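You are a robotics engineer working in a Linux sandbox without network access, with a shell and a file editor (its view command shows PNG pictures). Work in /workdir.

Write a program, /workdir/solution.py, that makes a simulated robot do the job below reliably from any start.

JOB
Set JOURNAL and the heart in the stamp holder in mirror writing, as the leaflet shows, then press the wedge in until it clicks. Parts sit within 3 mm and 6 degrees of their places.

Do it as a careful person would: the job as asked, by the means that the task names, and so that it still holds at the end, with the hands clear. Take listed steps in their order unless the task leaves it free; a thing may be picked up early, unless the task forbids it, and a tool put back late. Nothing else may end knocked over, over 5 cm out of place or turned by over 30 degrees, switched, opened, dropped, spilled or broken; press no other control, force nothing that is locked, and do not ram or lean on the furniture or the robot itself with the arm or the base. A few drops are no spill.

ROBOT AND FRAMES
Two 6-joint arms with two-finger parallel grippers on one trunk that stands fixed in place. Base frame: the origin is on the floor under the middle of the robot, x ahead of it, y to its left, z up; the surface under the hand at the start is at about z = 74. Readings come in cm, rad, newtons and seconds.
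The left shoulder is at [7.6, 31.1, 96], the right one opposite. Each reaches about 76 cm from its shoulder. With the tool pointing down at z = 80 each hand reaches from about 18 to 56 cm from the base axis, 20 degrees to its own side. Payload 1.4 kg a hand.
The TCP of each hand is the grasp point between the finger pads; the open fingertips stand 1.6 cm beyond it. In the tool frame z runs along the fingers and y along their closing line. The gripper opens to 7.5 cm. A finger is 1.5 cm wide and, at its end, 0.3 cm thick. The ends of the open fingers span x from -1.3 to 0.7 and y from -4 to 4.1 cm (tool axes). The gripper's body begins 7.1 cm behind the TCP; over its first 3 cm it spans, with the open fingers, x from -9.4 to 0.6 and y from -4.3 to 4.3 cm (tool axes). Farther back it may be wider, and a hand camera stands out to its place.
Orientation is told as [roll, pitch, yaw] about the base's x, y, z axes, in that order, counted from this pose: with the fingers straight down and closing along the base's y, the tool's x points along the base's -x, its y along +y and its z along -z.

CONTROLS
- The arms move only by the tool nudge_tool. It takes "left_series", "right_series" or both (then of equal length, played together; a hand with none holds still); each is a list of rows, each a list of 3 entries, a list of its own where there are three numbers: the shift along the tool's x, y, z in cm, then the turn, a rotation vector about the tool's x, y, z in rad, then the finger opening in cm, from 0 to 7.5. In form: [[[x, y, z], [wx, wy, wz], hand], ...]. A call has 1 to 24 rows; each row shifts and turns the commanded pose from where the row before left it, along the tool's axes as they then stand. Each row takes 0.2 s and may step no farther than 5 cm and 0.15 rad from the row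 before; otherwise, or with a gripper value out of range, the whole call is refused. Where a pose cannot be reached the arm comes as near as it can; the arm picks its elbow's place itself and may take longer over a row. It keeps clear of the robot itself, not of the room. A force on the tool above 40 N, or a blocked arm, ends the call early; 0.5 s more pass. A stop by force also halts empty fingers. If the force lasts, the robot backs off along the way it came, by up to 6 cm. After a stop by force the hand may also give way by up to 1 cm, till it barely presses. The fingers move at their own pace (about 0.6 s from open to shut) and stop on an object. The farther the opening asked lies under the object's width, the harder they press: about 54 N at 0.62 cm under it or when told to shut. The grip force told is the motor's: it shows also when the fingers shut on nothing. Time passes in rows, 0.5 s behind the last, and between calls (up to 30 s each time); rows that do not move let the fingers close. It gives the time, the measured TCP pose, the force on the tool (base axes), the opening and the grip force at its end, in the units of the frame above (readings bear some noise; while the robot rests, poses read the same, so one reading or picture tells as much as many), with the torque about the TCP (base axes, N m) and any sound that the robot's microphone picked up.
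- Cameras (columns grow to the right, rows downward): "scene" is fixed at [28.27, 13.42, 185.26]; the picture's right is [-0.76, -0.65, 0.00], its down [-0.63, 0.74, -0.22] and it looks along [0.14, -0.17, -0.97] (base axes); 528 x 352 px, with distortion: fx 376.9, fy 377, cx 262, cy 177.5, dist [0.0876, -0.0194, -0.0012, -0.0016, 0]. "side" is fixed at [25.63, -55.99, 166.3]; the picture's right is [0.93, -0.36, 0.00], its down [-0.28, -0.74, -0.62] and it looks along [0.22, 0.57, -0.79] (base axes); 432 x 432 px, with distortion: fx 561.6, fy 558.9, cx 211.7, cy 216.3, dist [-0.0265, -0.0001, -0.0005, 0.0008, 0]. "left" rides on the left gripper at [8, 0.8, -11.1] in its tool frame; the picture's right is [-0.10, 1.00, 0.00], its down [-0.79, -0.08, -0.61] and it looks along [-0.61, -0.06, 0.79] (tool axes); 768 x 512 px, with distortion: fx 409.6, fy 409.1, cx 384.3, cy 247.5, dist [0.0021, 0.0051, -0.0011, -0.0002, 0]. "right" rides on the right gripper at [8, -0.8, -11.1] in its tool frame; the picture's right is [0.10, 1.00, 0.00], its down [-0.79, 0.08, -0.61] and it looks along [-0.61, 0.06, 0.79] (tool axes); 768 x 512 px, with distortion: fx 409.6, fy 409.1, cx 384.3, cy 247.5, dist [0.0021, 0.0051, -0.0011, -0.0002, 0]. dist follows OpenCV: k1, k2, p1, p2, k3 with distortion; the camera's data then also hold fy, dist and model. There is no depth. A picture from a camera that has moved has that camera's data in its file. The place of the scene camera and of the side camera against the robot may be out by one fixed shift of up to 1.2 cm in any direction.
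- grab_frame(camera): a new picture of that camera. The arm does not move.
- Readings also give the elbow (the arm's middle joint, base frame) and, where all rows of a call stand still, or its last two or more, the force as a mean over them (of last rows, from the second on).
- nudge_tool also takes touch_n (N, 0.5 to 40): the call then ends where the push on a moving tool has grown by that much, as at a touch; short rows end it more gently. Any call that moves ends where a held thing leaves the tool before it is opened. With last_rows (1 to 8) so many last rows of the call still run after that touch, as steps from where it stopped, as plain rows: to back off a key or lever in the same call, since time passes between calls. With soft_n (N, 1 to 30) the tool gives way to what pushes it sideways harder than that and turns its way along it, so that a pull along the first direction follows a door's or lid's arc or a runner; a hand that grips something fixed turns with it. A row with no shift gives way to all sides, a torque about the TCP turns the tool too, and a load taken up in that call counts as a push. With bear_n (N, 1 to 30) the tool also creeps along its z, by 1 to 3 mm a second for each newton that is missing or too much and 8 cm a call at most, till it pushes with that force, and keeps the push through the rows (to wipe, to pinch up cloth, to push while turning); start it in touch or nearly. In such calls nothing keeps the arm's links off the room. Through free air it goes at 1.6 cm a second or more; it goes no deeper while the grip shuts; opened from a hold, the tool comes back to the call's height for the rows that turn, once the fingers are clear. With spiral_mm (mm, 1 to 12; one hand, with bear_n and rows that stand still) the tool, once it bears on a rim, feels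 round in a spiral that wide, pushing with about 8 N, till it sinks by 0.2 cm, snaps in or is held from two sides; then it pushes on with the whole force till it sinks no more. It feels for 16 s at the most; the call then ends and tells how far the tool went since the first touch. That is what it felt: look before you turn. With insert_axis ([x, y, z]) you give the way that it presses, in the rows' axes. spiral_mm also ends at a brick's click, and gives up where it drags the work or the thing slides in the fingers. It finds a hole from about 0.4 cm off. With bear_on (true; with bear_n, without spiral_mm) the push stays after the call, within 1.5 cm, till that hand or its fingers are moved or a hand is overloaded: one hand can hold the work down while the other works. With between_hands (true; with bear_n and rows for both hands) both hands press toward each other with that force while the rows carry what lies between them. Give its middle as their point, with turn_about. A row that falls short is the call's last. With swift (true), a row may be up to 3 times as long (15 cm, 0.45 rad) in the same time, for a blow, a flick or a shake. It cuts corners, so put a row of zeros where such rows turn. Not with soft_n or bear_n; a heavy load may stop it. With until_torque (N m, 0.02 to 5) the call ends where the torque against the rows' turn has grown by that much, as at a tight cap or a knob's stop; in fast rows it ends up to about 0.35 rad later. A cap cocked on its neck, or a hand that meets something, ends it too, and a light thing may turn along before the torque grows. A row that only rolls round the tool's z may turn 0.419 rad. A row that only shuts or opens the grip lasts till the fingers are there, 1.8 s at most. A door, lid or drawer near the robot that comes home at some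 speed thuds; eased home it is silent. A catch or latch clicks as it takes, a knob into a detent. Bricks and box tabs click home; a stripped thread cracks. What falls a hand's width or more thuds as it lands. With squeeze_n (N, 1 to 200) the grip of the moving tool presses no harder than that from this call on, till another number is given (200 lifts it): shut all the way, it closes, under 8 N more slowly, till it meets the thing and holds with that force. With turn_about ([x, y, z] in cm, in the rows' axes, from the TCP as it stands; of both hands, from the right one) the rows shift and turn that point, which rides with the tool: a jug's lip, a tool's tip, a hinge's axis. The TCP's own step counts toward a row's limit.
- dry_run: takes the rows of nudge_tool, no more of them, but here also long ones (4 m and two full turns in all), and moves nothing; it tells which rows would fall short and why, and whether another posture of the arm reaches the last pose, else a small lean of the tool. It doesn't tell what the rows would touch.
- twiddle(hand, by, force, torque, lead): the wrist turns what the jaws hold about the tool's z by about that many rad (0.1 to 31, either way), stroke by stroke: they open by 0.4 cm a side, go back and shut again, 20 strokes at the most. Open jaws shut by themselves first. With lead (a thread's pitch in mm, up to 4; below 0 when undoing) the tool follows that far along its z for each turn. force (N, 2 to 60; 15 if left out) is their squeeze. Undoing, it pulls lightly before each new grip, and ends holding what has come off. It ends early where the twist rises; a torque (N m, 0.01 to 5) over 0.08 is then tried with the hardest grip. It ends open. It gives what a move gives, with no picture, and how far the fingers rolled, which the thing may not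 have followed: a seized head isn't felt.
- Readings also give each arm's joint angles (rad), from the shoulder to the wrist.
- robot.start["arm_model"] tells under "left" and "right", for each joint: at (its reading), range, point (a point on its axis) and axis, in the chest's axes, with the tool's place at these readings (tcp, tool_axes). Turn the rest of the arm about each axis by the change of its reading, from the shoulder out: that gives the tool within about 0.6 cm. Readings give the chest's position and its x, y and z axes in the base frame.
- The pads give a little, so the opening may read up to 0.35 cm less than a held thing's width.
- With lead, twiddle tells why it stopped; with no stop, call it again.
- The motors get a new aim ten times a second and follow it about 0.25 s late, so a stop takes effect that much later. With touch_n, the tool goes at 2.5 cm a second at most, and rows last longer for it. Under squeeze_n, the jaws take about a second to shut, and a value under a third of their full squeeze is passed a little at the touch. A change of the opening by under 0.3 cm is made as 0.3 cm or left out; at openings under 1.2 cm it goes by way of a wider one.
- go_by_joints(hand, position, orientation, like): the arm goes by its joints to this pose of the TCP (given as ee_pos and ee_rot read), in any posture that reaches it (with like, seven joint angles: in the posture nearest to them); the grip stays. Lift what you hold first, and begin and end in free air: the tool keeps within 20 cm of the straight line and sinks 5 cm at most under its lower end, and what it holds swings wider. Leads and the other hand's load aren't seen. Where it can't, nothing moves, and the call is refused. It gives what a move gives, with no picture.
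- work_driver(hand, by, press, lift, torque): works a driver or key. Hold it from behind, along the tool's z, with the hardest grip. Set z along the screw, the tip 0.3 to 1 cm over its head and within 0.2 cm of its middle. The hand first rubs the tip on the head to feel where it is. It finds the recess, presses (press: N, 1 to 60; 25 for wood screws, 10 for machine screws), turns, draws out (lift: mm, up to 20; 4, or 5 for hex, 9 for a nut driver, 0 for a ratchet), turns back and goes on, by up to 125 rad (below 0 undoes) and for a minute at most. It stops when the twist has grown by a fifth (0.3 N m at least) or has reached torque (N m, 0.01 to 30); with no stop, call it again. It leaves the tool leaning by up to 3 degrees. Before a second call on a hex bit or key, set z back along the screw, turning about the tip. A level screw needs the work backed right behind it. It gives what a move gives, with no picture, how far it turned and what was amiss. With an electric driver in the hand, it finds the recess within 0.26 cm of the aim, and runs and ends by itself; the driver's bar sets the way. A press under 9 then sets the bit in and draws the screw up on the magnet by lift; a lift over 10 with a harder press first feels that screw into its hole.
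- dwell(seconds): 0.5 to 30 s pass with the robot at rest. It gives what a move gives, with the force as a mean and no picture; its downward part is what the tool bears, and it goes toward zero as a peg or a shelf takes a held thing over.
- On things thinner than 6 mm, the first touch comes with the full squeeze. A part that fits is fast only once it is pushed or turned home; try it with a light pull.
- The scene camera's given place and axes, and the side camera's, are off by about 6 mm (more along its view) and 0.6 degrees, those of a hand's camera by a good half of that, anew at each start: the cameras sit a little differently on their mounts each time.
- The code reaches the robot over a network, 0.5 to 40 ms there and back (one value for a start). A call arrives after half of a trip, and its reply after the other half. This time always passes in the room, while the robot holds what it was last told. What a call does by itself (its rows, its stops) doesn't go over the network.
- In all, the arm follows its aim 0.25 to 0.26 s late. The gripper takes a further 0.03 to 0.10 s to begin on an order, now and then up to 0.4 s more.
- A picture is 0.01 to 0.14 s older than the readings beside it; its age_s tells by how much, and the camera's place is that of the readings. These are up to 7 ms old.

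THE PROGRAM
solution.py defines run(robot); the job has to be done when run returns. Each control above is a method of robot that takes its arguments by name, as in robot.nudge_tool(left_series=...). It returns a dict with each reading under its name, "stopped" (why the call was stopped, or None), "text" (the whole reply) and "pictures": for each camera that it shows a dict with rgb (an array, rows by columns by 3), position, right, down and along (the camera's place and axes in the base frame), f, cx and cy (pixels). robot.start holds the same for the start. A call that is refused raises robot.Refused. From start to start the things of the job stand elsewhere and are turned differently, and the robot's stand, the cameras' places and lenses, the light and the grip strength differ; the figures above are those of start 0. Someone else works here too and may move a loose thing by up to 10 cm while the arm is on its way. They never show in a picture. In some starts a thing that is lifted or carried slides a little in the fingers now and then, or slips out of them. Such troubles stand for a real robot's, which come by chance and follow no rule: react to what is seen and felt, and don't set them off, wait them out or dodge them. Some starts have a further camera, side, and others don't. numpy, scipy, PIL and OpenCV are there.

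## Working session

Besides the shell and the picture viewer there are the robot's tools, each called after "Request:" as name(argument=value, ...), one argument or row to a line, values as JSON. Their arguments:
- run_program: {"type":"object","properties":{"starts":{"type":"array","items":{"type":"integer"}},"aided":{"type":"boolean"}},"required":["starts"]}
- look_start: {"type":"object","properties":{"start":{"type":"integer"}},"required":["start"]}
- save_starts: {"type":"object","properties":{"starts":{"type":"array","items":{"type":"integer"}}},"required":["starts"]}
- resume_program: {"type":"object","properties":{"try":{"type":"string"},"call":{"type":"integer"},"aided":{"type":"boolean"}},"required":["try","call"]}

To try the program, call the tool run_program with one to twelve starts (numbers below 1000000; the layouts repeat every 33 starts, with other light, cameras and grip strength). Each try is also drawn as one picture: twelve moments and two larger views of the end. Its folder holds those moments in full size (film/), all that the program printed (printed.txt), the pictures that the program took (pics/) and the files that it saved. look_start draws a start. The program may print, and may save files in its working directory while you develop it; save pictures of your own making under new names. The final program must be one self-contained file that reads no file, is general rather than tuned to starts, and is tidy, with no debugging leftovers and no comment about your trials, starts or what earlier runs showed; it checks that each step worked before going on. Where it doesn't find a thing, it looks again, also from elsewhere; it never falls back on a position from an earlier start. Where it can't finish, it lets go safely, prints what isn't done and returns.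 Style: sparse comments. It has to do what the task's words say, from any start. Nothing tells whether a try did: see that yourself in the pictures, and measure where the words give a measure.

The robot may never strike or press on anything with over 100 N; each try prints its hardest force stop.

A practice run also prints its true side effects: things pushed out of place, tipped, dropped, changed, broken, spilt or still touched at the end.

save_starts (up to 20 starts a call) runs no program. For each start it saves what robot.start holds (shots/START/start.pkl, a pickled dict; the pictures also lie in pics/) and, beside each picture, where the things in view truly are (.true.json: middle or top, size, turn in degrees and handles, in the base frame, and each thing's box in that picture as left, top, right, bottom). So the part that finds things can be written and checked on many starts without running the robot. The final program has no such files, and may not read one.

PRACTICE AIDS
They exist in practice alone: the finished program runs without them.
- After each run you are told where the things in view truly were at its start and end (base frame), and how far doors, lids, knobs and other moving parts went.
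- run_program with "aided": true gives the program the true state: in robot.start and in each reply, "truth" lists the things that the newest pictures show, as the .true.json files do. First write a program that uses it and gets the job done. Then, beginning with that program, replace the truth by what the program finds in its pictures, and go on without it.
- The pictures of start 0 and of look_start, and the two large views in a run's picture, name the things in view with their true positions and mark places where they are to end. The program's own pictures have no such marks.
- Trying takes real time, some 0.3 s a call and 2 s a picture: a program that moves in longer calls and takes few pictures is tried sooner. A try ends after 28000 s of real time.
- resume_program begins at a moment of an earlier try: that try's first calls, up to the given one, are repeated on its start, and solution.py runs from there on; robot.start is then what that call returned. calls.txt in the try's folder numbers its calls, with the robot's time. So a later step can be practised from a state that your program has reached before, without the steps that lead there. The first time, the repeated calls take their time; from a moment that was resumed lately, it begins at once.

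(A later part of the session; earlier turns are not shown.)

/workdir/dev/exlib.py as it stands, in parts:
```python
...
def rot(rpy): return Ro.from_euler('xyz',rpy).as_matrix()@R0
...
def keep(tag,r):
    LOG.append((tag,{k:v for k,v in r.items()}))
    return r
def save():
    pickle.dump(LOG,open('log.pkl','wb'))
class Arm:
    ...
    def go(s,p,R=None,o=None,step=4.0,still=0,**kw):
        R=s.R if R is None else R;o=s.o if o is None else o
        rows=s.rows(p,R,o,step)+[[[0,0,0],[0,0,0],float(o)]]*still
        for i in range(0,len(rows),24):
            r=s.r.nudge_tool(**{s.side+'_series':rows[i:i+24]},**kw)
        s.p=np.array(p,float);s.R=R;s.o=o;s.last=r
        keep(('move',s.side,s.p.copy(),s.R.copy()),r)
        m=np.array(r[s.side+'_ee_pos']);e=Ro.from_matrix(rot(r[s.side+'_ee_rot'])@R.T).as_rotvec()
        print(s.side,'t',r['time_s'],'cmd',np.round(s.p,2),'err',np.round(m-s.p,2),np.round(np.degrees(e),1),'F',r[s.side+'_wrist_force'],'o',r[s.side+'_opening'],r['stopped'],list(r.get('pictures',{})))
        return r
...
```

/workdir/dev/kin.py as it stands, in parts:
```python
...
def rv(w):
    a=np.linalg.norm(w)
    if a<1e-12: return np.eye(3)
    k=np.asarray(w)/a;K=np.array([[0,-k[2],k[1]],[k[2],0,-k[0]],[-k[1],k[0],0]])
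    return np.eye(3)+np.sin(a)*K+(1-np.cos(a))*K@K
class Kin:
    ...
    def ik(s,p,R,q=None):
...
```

View /workdir/tmp/a.png

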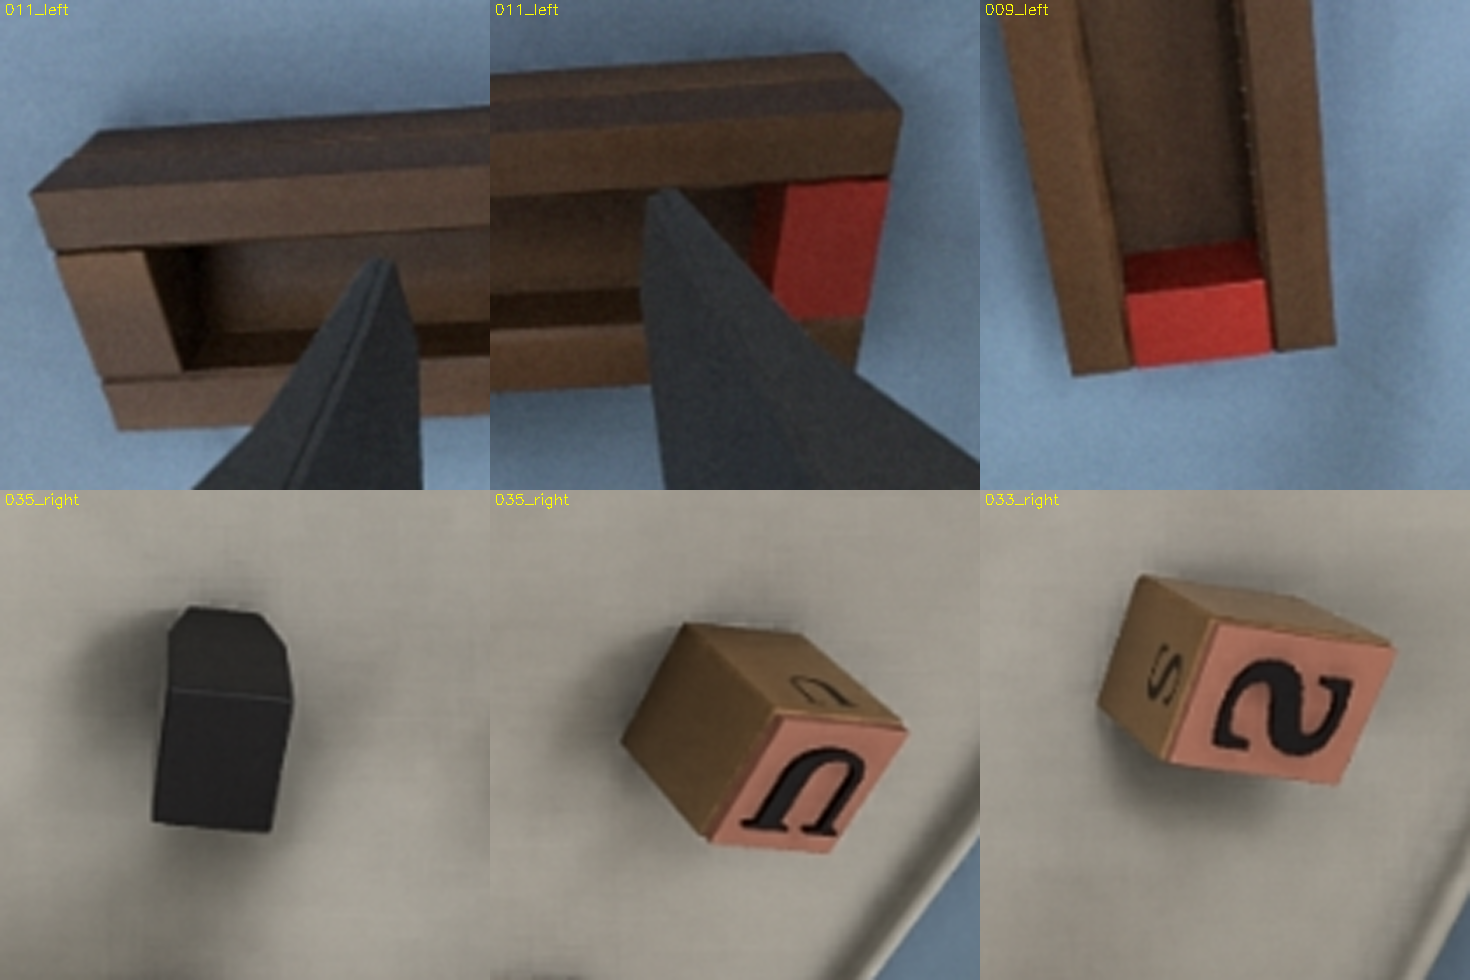

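```bash
cd /workdir; cat > dev/ex3.py <<'E'
def run(robot):
    T={t['name']:t for t in robot.start['truth']}
    keep(('start',),robot.start)
    rng=np.random.default_rng(int(abs(robot.start['left_ee_pos'][0])*100))
    for side,nm in (('left','letter n block'),('right','heart block')):
        A=Arm(robot,side);K=Kin(robot.start,side);sg=1 if side=='left' else -1
        home=A.p.copy()
        A.go([33,sg*44,88],rot([0,0,0]))
        for o in (7.5,5,3,1.8,0):
            A.go(A.p,None,o,still=4);A.look('grip')
        A.go(A.p,None,7.5,still=3)
        b=T[nm];y=np.radians(b['yaw']);c=np.array(b['centre'])+3*np.array([-np.sin(y),np.cos(y),0])
        for yaw in list(np.linspace(-1.9,1.9,13))+list(np.linspace(1.9,-1.9,9)):
            for k in range(200):
                R=rot([0,0,yaw]);R=rv(np.r_[rng.uniform(-.45,.45,2)*(k>3 or rng.random()<.5),0])@R
                look=R@np.array([-0.35,0,0.94]);d=rng.uniform(19,27)
                p=c+rng.uniform(-1.5,1.5,3)*[1,1,0]-look*d-R@np.array([8,0,-11.1])
                if p[2]>81.5 and K.ik(p,R)[1]<0.05 and K.ik(p+[2,0,1],R)[1]<0.05: break
            else: continue
            A.go(p,R,still=2);A.look('tray')
        A.go([33,sg*44,92],rot([0,0,0]))
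    save()
E
cat dev/exlib.py dev/kin.py dev/ex3.py | sed 's/^        print(s.side/        if np.linalg.norm(m-s.p)>1: print(s.side/' > solution.py
```

```text
(no output)
```

Request:
run_program(
  starts=[23,8,29],
  aided=true,
)

```text
start 23: the program ran to its end; ended at 109 s after 114 calls; force stops 0; side effects: none; picture: runs/007_start23/film.png
truly, at the start (base frame, cm): stamp holder middle [40.6, 0.0, 75.0], turned 21.0 degrees; letter j block middle [48.6, 19.5, 75.6], turned -78.0 degrees; letter o block middle [42.7, 18.3, 75.6], turned -78.0 degrees; letter u block middle [46.3, -22.3, 75.6], turned -77.0 degrees; letter r block middle [52.2, -20.9, 75.6], turned -77.0 degrees; letter n block middle [41.6, 23.7, 75.6], turned -78.0 degrees; letter a block middle [46.4, 30.3, 75.6], turned -78.0 degrees; letter l block middle [40.5, 29.1, 75.6], turned -78.0 degrees; heart block middle [47.6, -27.6, 75.6], turned -77.0 degrees; locking wedge middle [48.9, -33.0, 75.5], turned -77.0 degrees; grey type tray middle [44.5, 24.3, 74.4], turned -78.0 degrees; letter e block middle [47.5, 24.9, 75.6], turned -78.0 degrees; letter t block middle [54.7, -31.6, 75.6], turned -77.0 degrees; white type tray middle [50.5, -26.9, 74.4], turned -77.0 degrees; letter s block middle [53.4, -26.2, 75.6], turned -77.0 degrees
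truly, at the end (base frame, cm): stamp holder middle [40.6, 0.0, 75.0], turned 21.0 degrees; letter j block middle [48.6, 19.5, 75.6], turned -78.0 degrees; letter o block middle [42.7, 18.3, 75.6], turned -78.0 degrees; letter u block middle [46.3, -22.3, 75.6], turned -77.0 degrees; letter r block middle [52.2, -20.9, 75.6], turned -77.0 degrees; letter n block middle [43.0, 21.0, 75.6], turned -79.0 degrees; letter a block middle [46.4, 30.3, 75.6], turned -78.0 degrees; letter l block middle [40.5, 29.1, 75.6], turned -78.0 degrees; heart block middle [47.6, -27.6, 75.6], turned -77.0 degrees; locking wedge middle [48.9, -33.0, 75.5], turned -77.0 degrees; grey type tray middle [44.5, 24.3, 74.4], turned -78.0 degrees; letter e block middle [47.5, 24.9, 75.6], turned -78.0 degrees; letter t block middle [54.7, -31.6, 75.6], turned -77.0 degrees; white type tray middle [50.5, -26.9, 74.4], turned -77.0 degrees; letter s block middle [53.4, -26.2, 75.6], turned -77.0 degrees

start 8: the program ran to its end; ended at 114 s after 114 calls; force stops 0; side effects: none; picture: runs/007_start8/film.png
truly, at the start (base frame, cm): stamp holder middle [51.2, 0.3, 75.0], turned -165.0 degrees; letter j block middle [50.6, 14.1, 75.6], turned -89.0 degrees; letter o block middle [44.6, 14.0, 75.6], turned -89.0 degrees; letter u block middle [38.5, -11.0, 75.6], turned -99.0 degrees; letter r block middle [44.4, -11.9, 75.6], turned -99.0 degrees; letter n block middle [44.4, 19.5, 75.6], turned -89.0 degrees; letter a block middle [50.3, 25.1, 75.6], turned -89.0 degrees; letter l block middle [44.3, 25.0, 75.6], turned -89.0 degrees; heart block middle [37.6, -16.4, 75.6], turned -99.0 degrees; locking wedge middle [36.7, -21.8, 75.5], turned -99.0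 degrees; white type tray middle [40.5, -16.9, 74.4], turned -99.0 degrees; grey type tray middle [47.4, 19.5, 74.4], turned -89.0 degrees; letter s block middle [43.5, -17.4, 75.6], turned -99.0 degrees; letter e block middle [50.4, 19.6, 75.6], turned -89.0 degrees; letter t block middle [42.6, -22.8, 75.6], turned -99.0 degrees
truly, at the end (base frame, cm): stamp holder middle [51.2, 0.3, 75.0], turned -165.0 degrees; letter j block middle [50.6, 14.1, 75.6], turned -89.0 degrees; letter o block middle [44.6, 14.0, 75.6], turned -89.0 degrees; letter u block middle [38.5, -11.0, 75.6], turned -99.0 degrees; letter r block middle [44.4, -11.9, 75.6], turned -99.0 degrees; letter n block middle [44.4, 19.5, 75.6], turned -89.0 degrees; letter a block middle [50.3, 25.1, 75.6], turned -89.0 degrees; letter l block middle [44.3, 25.0, 75.6], turned -89.0 degrees; heart block middle [37.6, -16.4, 75.6], turned -99.0 degrees; locking wedge middle [36.7, -21.8, 75.5], turned -99.0 degrees; letter t block middle [42.6, -22.8, 75.6], turned -99.0 degrees; letter s block middle [43.5, -17.4, 75.6], turned -99.0 degrees; white type tray middle [40.5, -16.9, 74.4], turned -99.0 degrees; grey type tray middle [47.4, 19.5, 74.4], turned -89.0 degrees; letter e block middle [50.4, 19.6, 75.6], turned -89.0 degrees

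start 29: the program ran to its end; ended at 112 s after 114 calls; force stops 0; side effects: none; picture: runs/007_start29/film.png
truly, at the start (base frame, cm): stamp holder middle [48.0, 3.1, 75.0], turned -177.0 degrees; letter j block middle [45.0, 16.7, 75.6], turned -109.0 degrees; letter o block middle [39.4, 18.7, 75.6], turned -109.0 degrees; letter u block middle [41.5, -22.9, 75.6], turned -81.0 degrees; letter r block middle [47.4, -22.0, 75.6], turned -81.0 degrees; letter n block middle [41.2, 23.9, 75.6], turned -109.0 degrees; letter a block middle [48.7, 27.1, 75.6], turned -109.0 degrees; letter l block middle [43.0, 29.1, 75.6], turned -109.0 degrees; heart block middle [42.4, -28.4, 75.6], turned -81.0 degrees; locking wedge middle [43.3, -33.8, 75.5], turned -81.0 degrees; white type tray middle [45.4, -27.9, 74.4], turned -81.0 degrees; letter s block middle [48.3, -27.4, 75.6], turned -81.0 degrees; grey type tray middle [44.0, 22.9, 74.4], turned -109.0 degrees; letter e block middle [46.9, 21.9, 75.6], turned -109.0 degrees; letter t block middle [49.2, -32.8, 75.6], turned -81.0 degrees
truly, at the end (base frame, cm): stamp holder middle [48.0, 3.1, 75.0], turned -177.0 degrees; letter j block middle [45.0, 16.7, 75.6], turned -109.0 degrees; letter o block middle [39.4, 18.7, 75.6], turned -109.0 degrees; letter u block middle [41.5, -22.9, 75.6], turned -81.0 degrees; letter r block middle [47.4, -22.0, 75.6], turned -81.0 degrees; letter n block middle [41.2, 23.9, 75.6], turned -109.0 degrees; letter a block middle [48.7, 27.1, 75.6], turned -109.0 degrees; letter l block middle [43.0, 29.1, 75.6], turned -109.0 degrees; heart block middle [42.4, -28.4, 75.6], turned -81.0 degrees; locking wedge middle [43.3, -33.8, 75.5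], turned -81.0 degrees; letter t block middle [49.2, -32.8, 75.6], turned -81.0 degrees; white type tray middle [45.4, -27.9, 74.4], turned -81.0 degrees; letter s block middle [48.3, -27.4, 75.6], turned -81.0 degrees; grey type tray middle [44.0, 22.9, 74.4], turned -109.0 degrees; letter e block middle [46.9, 21.9, 75.6], turned -109.0 degrees
```

```bash
cd /workdir; cat > dev/a4.py <<'E'
import pickle,numpy as np,cv2
L=pickle.load(open('runs/007_start8/log.pkl','rb'))
g=[r['pictures']['left']['rgb'] for t,r in L if t==('look','left','grip')]
f=lambda im:np.clip(255*(im/255.)**0.6*1.1,0,255).astype(np.uint8)
out=[]
for k in (0,2):
    im=cv2.resize(f(g[k])[160:512,60:768,::-1],None,fx=2,fy=2,interpolation=cv2.INTER_CUBIC)
    for x in range(100,768,50): cv2.line(im,((x-60)*2,0),((x-60)*2,8),(0,255,255),1);cv2.putText(im,str(x),((x-60)*2-12,22),0,.4,(0,255,255))
    for y in range(200,512,50): cv2.line(im,(0,(y-160)*2),(8,(y-160)*2),(0,255,255),1);cv2.putText(im,str(y),(10,(y-160)*2+4),0,.4,(0,255,255))
    out.append(im)
cv2.imwrite('tmp/a.png',np.vstack(out))
E
python dev/a4.py
```

```text
(no output)
```

View /workdir/tmp/a.png

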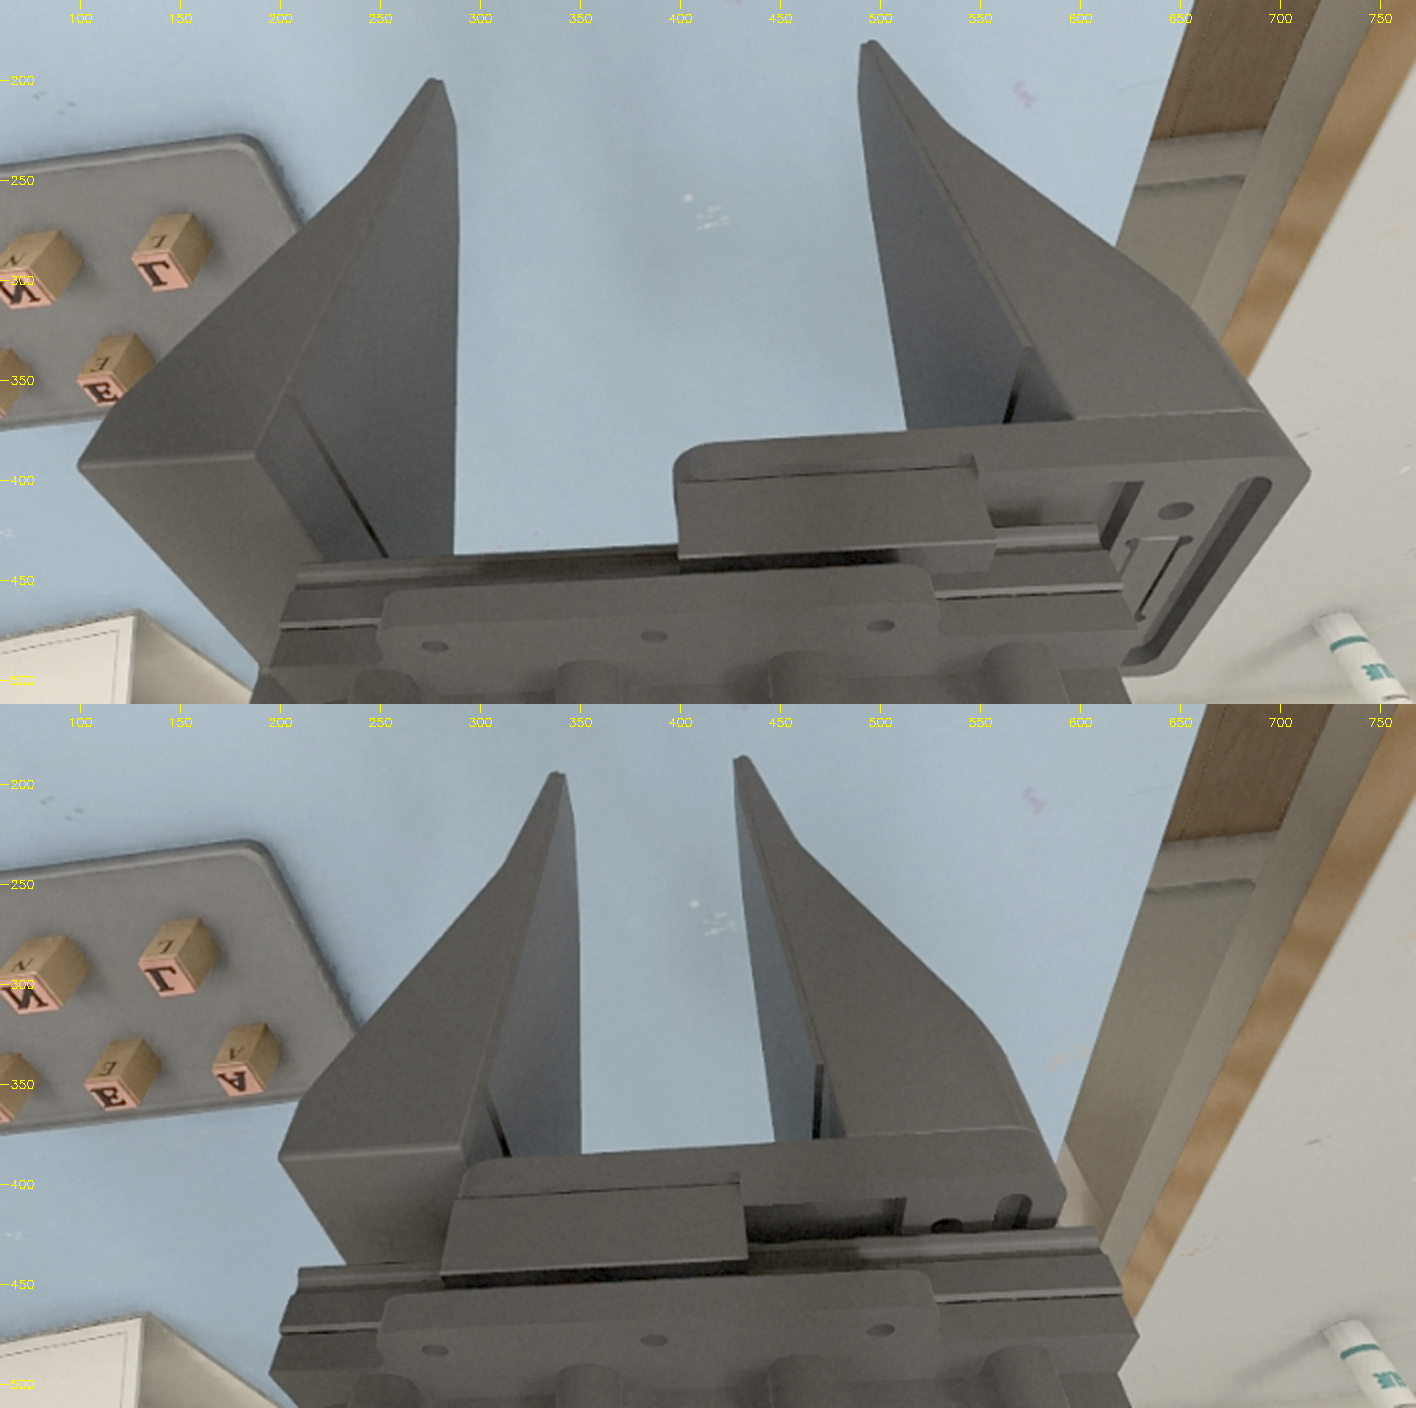

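```bash
cd /workdir; cat > dev/core.py <<'E'
import numpy as np,cv2,pickle
from scipy.spatial.transform import Rotation as Ro
from kin import rv,Kin
from exlib import rot
def T_(R=None,p=None):
    T=np.eye(4)
    if R is not None:T[:3,:3]=R
    if p is not None:T[:3,3]=p
    return T
inv=np.linalg.inv
def ap(T,P): return np.asarray(P)@T[:3,:3].T+T[:3,3]
def ex(x): return T_(rv(x[3:6]),x[:3])
def lg(T): return np.r_[T[:3,3],Ro.from_matrix(T[:3,:3]).as_rotvec()]
def rz(a): return rv([0,0,a])
class Pic:
    def __init__(s,c):
        s.rgb=c['rgb'];s.f=np.array([c['f'],c['fy']]);s.c=np.array([c['cx'],c['cy']]);s.d=np.array(c['dist'])
        s.T=T_(Ro.from_matrix(np.array([c['right'],c['down'],c['along']]).T).as_matrix(),c['position'])
        s._im=None
    @property
    def im(s):
        if s._im is None: s._im=cv2.GaussianBlur(s.rgb.astype(np.float32),(0,0),0.7)
        return s._im
    def px(s,P):
        x=P[...,0]/P[...,2];y=P[...,1]/P[...,2];r=x*x+y*y;k=1+r*(s.d[0]+r*s.d[1])
        return np.stack([x*k+2*s.d[2]*x*y+s.d[3]*(r+2*x*x),y*k+s.d[2]*(r+2*y*y)+2*s.d[3]*x*y],-1)*s.f+s.c
    def ray(s,uv):
        K=np.array([[s.f[0],0,s.c[0]],[0,s.f[1],s.c[1]],[0,0,1]])
        u=cv2.undistortPoints(np.array(uv,float).reshape(-1,1,2),K,s.d).reshape(-1,2)
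        return np.c_[u,np.ones(len(u))]
def search(im,uv,n,r,sign=0):
    t=np.arange(-r-1,r+1.01,0.5);tg=np.c_[-n[:,1],n[:,0]];prof=0
    for k in (-1.,0,1.):
        g=(uv[:,None]+n[:,None]*t[None,:,None]+k*tg[:,None]).astype(np.float32)
        prof=prof+cv2.remap(im,g[...,0],g[...,1],cv2.INTER_LINEAR,borderMode=cv2.BORDER_REPLICATE)/3
    d=prof[:,2:]-prof[:,:-2]
    m=np.linalg.norm(d,axis=2) if sign==0 else np.maximum(sign*d.sum(2)/1.732,0)
    t=t[1:-1];k=np.clip(m.argmax(1),1,len(t)-2);i=np.arange(len(uv))
    a,b,c=m[i,k-1],m[i,k],m[i,k+1]
    ok=(b>=a)&(b>=c)
    off=t[k]+0.5*np.clip(0.5*(a-c)/np.minimum(a-2*b+c,-1e-6),-1,1)
    return off,b*ok
def tool(r,side): return T_(rot(r[side+'_ee_rot']),r[side+'_ee_pos'])
def looks(path):
    L=pickle.load(open(path,'rb'));last=L[0][1];out=[]
    for t,r in L:
        if t[0]=='look': out.append((t[1],t[2],Pic(r['pictures'][t[1]]),last,r))
        else: last=r
    return L[0][1],out
E
cat > dev/fing.py <<'E'
import sys;sys.path.insert(0,'dev')
from core import *
from scipy.optimize import least_squares
from scipy.sparse import lil_matrix
data=[];mounts=[];given=[]
for s in range(33):
    st=pickle.load(open(f'shots/{s}/start.pkl','rb'))
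    for side in ('left','right'):
        p=Pic(st['pictures'][side]);given.append(inv(tool(st,side))@p.T);data.append((2*s+(side=='right'),p,7.5))
for s in (23,8,29):
    st,ls=looks(f'runs/007_start{s}/log.pkl')
    for side,tag,p,last,r in ls:
        if tag=='grip' and 1<last[side+'_opening']<7: data.append((2*s+(side=='right'),p,last[side+'_opening']))
p=data[16][1];G=given[16]
def tri(a,b,sg):
    ra=G[:3,:3]@p.ray([a])[0];rb=G[:3,:3]@p.ray([b])[0]
    x=np.linalg.lstsq(np.c_[ra,-rb],np.array([0,sg*(7.5-3.04)/2,0]),rcond=None)[0]
    return G[:3,3]+x[0]*ra-[0,sg*3.75,0]
A=[tri(*x,-1) for x in [((289,350),(350,343)),((288,222),(347,216)),((281,201),(342,195)),((274,200),(336,195)),((241,246),(311,241)),((116,363),(209,357)),((99,392),(199,386))]]
B=[tri(*x,1) for x in [((509,340),(443,346)),((489,205),(427,210)),((491,182),(427,188)),((498,181),(434,186)),((535,222),(459,230)),((650,306),(548,315)),((692,366),(575,373))]]
print(np.round(A,2),np.round(B,2),sep='\n')
V=(np.array(A)*[1,-1,1]+np.array(B))/2
V=np.array([V[0],V[0]*.4+V[1]*.6,V[1],V[2],V[3],V[4],V[5]])
def samples(V,o):
    P=[];D=[];S=[]
    for sg in (-1,1):
        W=V*[1,sg,1]+[0,sg*o/2,0]
        for k,n in enumerate((8,6,4,1,8,10)):
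            t=(np.arange(n)+1)/(n+1)
            P.append(W[k]+t[:,None]*(W[k+1]-W[k]));D.append(np.tile(W[k+1]-W[k],(n,1)));S.append(np.full(n,sg))
    return np.vstack(P),np.vstack(D),np.concatenate(S)
X=np.zeros((66,6));X0=X.copy()
for it,r in enumerate((22,14,8,4,3,2,2)):
    obs=[]
    for m,p,o in data:
        C=inv(given[m]@ex(X[m]));P,D,S=samples(V,o);uv=p.px(ap(C,P));d=p.px(ap(C,P+1e-3*D))-uv;d/=np.linalg.norm(d,axis=1)[:,None]
        n=np.c_[d[:,1],-d[:,0]]*S[:,None]
        off,g=search(p.im,uv,n,r,1);obs.append((uv+n*off[:,None],n,(g>12)*1.))
    def res(x):
        W=x[:21].reshape(7,3);Y=x[21:].reshape(66,6);o_=[]
        for (m,p,o),(q,n,w) in zip(data,obs):
            o_.append(((p.px(ap(inv(given[m]@ex(Y[m])),samples(W,o)[0]))-q)*n).sum(1)*w/0.3)
        return np.concatenate(o_+[(Y/[.5,.5,.5,.008,.008,.008]).ravel(),(W-V).ravel()/(0.01 if it<2 else 0.3)])
    N=len(obs[0][2]);sp=lil_matrix((len(data)*N+396+21,417))
    for i,(m,_,_) in enumerate(data): sp[i*N:i*N+N,:21]=1;sp[i*N:i*N+N,21+6*m:27+6*m]=1
    for i in range(396): sp[len(data)*N+i,21+i]=1
    for i in range(21): sp[len(data)*N+396+i,i]=1
    o=least_squares(res,np.r_[V.ravel(),X.ravel()],jac_sparsity=sp,loss='soft_l1',x_scale='jac',max_nfev=12)
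    V=o.x[:21].reshape(7,3);X=o.x[21:].reshape(66,6);e=np.abs(o.fun[:len(data)*N])*.3;print(r,np.median(e[e>0]),np.percentile(e[e>0],95),(e>0).mean())
print(np.round(V,3));print(np.round(X.mean(0),3),np.round(X.std(0),4))
M=np.array([lg(given[m]@ex(X[m])) for m in range(66)])
for k in (0,1): print(np.round(M[k::2].mean(0),3),np.round(M[k::2].std(0),3),np.round(M[k::2,:3].min(0),2),np.round(M[k::2,:3].max(0),2))
pickle.dump((V,[given[m]@ex(X[m]) for m in range(66)]),open('tmp/fing.pkl','wb'))
E
time python dev/fing.py
```

```text
[[-3.69 -0.05 -1.57]
 [-0.34  0.11  1.7 ]
 [ 0.55  0.06  1.75]
 [ 0.72 -0.12  1.58]
 [ 0.51 -0.72 -0.78]
 [ 0.51 -2.5  -5.06]
 [ 0.57 -2.42 -5.86]]
[[-3.4   0.16 -1.96]
 [-0.25  0.02  1.62]
 [ 0.64  0.05  1.71]
 [ 0.63  0.31  1.76]
 [ 0.72  0.78 -0.99]
 [ 0.75  2.25 -4.58]
 [ 0.61  2.34 -6.07]]
22 2.001720669574974 9.167122695058922 0.9703989703989704
14 0.4132383391449479 3.1434100340978093 0.9757078507078507
8 0.2503070222616459 1.2503036828584633 0.9716859716859717
4 0.13720846405923448 0.6045954248870067 0.9687902187902188
3 0.06185772137580231 0.26342725121257177 0.9666988416988417
2 0.056947799905492175 0.28464922418043803 0.9647683397683398
2 0.05630272098617245 0.28854486734155615 0.9649292149292149
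[[-3.596  0.135 -1.781]
 [-1.732  0.007  0.268]
 [-0.466  0.008  1.679]
 [ 0.586  0.013  1.687]
 [ 0.632  0.276  1.699]
 [ 0.643  0.754 -1.05 ]
 [ 0.665  2.345 -4.912]]
[-0.015  0.013  0.012 -0.     0.001  0.   ] [0.2131 0.1796 0.3848 0.0039 0.0036 0.0041]
[  8.008   0.763 -11.06   -0.497  -0.546   1.602] [0.313 0.206 0.326 0.004 0.003 0.004] [  7.24   0.29 -11.66] [  8.6    1.12 -10.3 ]
[  8.044  -0.767 -10.917  -0.535  -0.482   1.415] [0.24  0.2   0.26  0.005 0.004 0.004] [  7.64  -1.15 -11.62] [  8.57  -0.44 -10.46]
real	0m29.772s
user	0m29.300s
sys	0m0.599s
```

```bash
cd /workdir; cat > dev/a5.py <<'E'
import sys;sys.path.insert(0,'dev')
from core import *
for cam in ('scene','side','left','right'):
    v=[]
    for s in range(33):
        st=pickle.load(open(f'shots/{s}/start.pkl','rb'))
        im=cv2.GaussianBlur(st['pictures'][cam]['rgb'].astype(np.float32),(0,0),1)+4
        a=np.log(im[...,0]/im[...,1]);b=np.log(im[...,2]/im[...,1])
        m=(b-a>0.2);v.append([m.mean(),*np.median(im[m],0),np.median(a[m]),np.median(b[m])])
    print(cam,np.round(np.min(v,0),2),np.round(np.median(v,0),2),np.round(np.max(v,0),2))
pts=[]
for run in ('007_start23','007_start8','007_start29','004_start0','006_start23'):
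    st,ls=looks(f'runs/{run}/log.pkl')
    for side,tag,p,last,r in ls[::3]:
        im=cv2.GaussianBlur(p.rgb.astype(np.float32),(0,0),1)[:370]+4
        a=np.log(im[...,0]/im[...,1]);b=np.log(im[...,2]/im[...,1]);m=(b-a>0.2)
        t=np.median(im[m],0);x=np.log(im/t).reshape(-1,3)[::3];pts.append(np.c_[x[:,0]-x[:,1],x[:,2]-x[:,1],x[:,1],im.reshape(-1,3)[::3]])
pts=np.vstack(pts);out=[]
for j,lo,hi in ((1,-0.9,0.3),(2,-2.4,0.8)):
    u=np.clip(((pts[:,0]+0.2)/1.6*600).astype(int),0,599);v=np.clip(((hi-pts[:,j])/(hi-lo)*500).astype(int),0,499)
    n=np.zeros((500,600));np.add.at(n,(v,u),1);c=np.zeros((500,600,3));np.add.at(c,(v,u),pts[:,3:]);c=c/np.maximum(n,1)[...,None]
    c=c/np.maximum(c.max(2,keepdims=True),1)*255*np.clip(np.log(n+1)/5,0,1)[...,None];c=c.astype(np.uint8)[...,::-1].copy()
    for x in np.arange(0,1.4,.2): cv2.putText(c,f'|{x:.1f}',(int((x+.2)/1.6*600),495),0,.4,(255,255,255))
    for y in np.arange(-2.4,.8,.2): cv2.putText(c,f'_{y:.1f}',(0,int((hi-y)/(hi-lo)*500)),0,.4,(255,255,255))
    out.append(c)
cv2.imwrite('tmp/a.png',np.hstack(out))
E
python dev/a5.py
```

```text
scene [ 0.000e+00  4.670e+01  5.474e+01  8.306e+01 -2.300e-01  5.000e-02] [ 4.5000e-01  1.2004e+02  1.4238e+02  1.5850e+02 -1.7000e-01  1.1000e-01] [ 6.6000e-01  1.5581e+02  1.7767e+02  2.0774e+02 -1.1000e-01  3.9000e-01]
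side [ 0.000e+00  5.279e+01  5.876e+01  8.153e+01 -3.700e-01 -3.000e-02] [ 4.2000e-01  1.1960e+02  1.4166e+02  1.6210e+02 -1.6000e-01  1.1000e-01] [  0.61 164.99 190.18 207.85   0.     0.32]
left [ 0.000e+00  4.397e+01  8.656e+01  8.057e+01 -6.900e-01 -7.000e-02] [ 5.1000e-01  1.3347e+02  1.5360e+02  1.7344e+02 -1.6000e-01  1.1000e-01] [ 6.1000e-01  1.8685e+02  2.0919e+02  2.3244e+02 -1.1000e-01  1.8000e-01]
right [ 0.000e+00  4.922e+01  5.467e+01  8.847e+01 -2.600e-01  7.000e-02] [ 5.5000e-01  1.3914e+02  1.6145e+02  1.8063e+02 -1.6000e-01  1.2000e-01] [ 6.7000e-01  1.9234e+02  2.1938e+02  2.4343e+02 -5.0000e-02  4.6000e-01]
```

View /workdir/tmp/a.png

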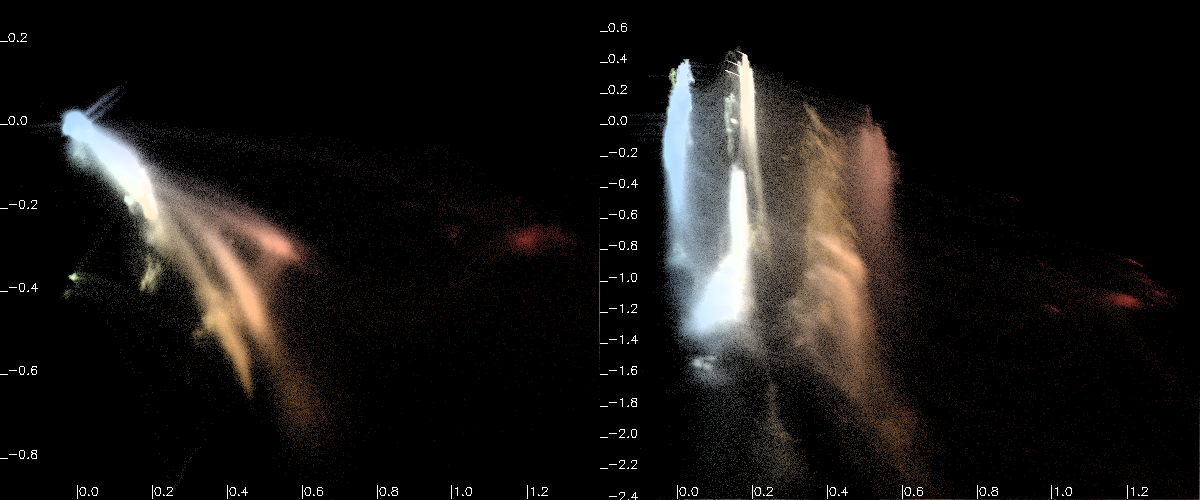

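```bash
cd /workdir; python - <<'E'
import pickle,numpy as np,cv2
ims=[]
for s in list(range(12,33)):
    d=pickle.load(open(f'shots/{s}/start.pkl','rb'))
    im=cv2.resize(d['pictures']['scene']['rgb'],(384,256),interpolation=cv2.INTER_AREA); cv2.putText(im,str(s),(5,20),0,0.7,(255,0,0),2); ims.append(im)
ims+=[ims[0]*0]*3
cv2.imwrite('tmp/a.png',np.vstack([np.hstack(ims[i*4:i*4+4]) for i in range(6)])[:,:,::-1])
for cam in ('scene','left'):
  o=[]
  for s in range(33):
    im=pickle.load(open(f'shots/{s}/start.pkl','rb'))['pictures'][cam]['rgb'].astype(float)+4
    if (np.log(im[...,2]/im[...,0])>0.2).mean()<0.2:o.append(s)
  print(cam,o)
E
```

```text
scene [14, 27, 29, 32]
left [10, 14, 16]
```

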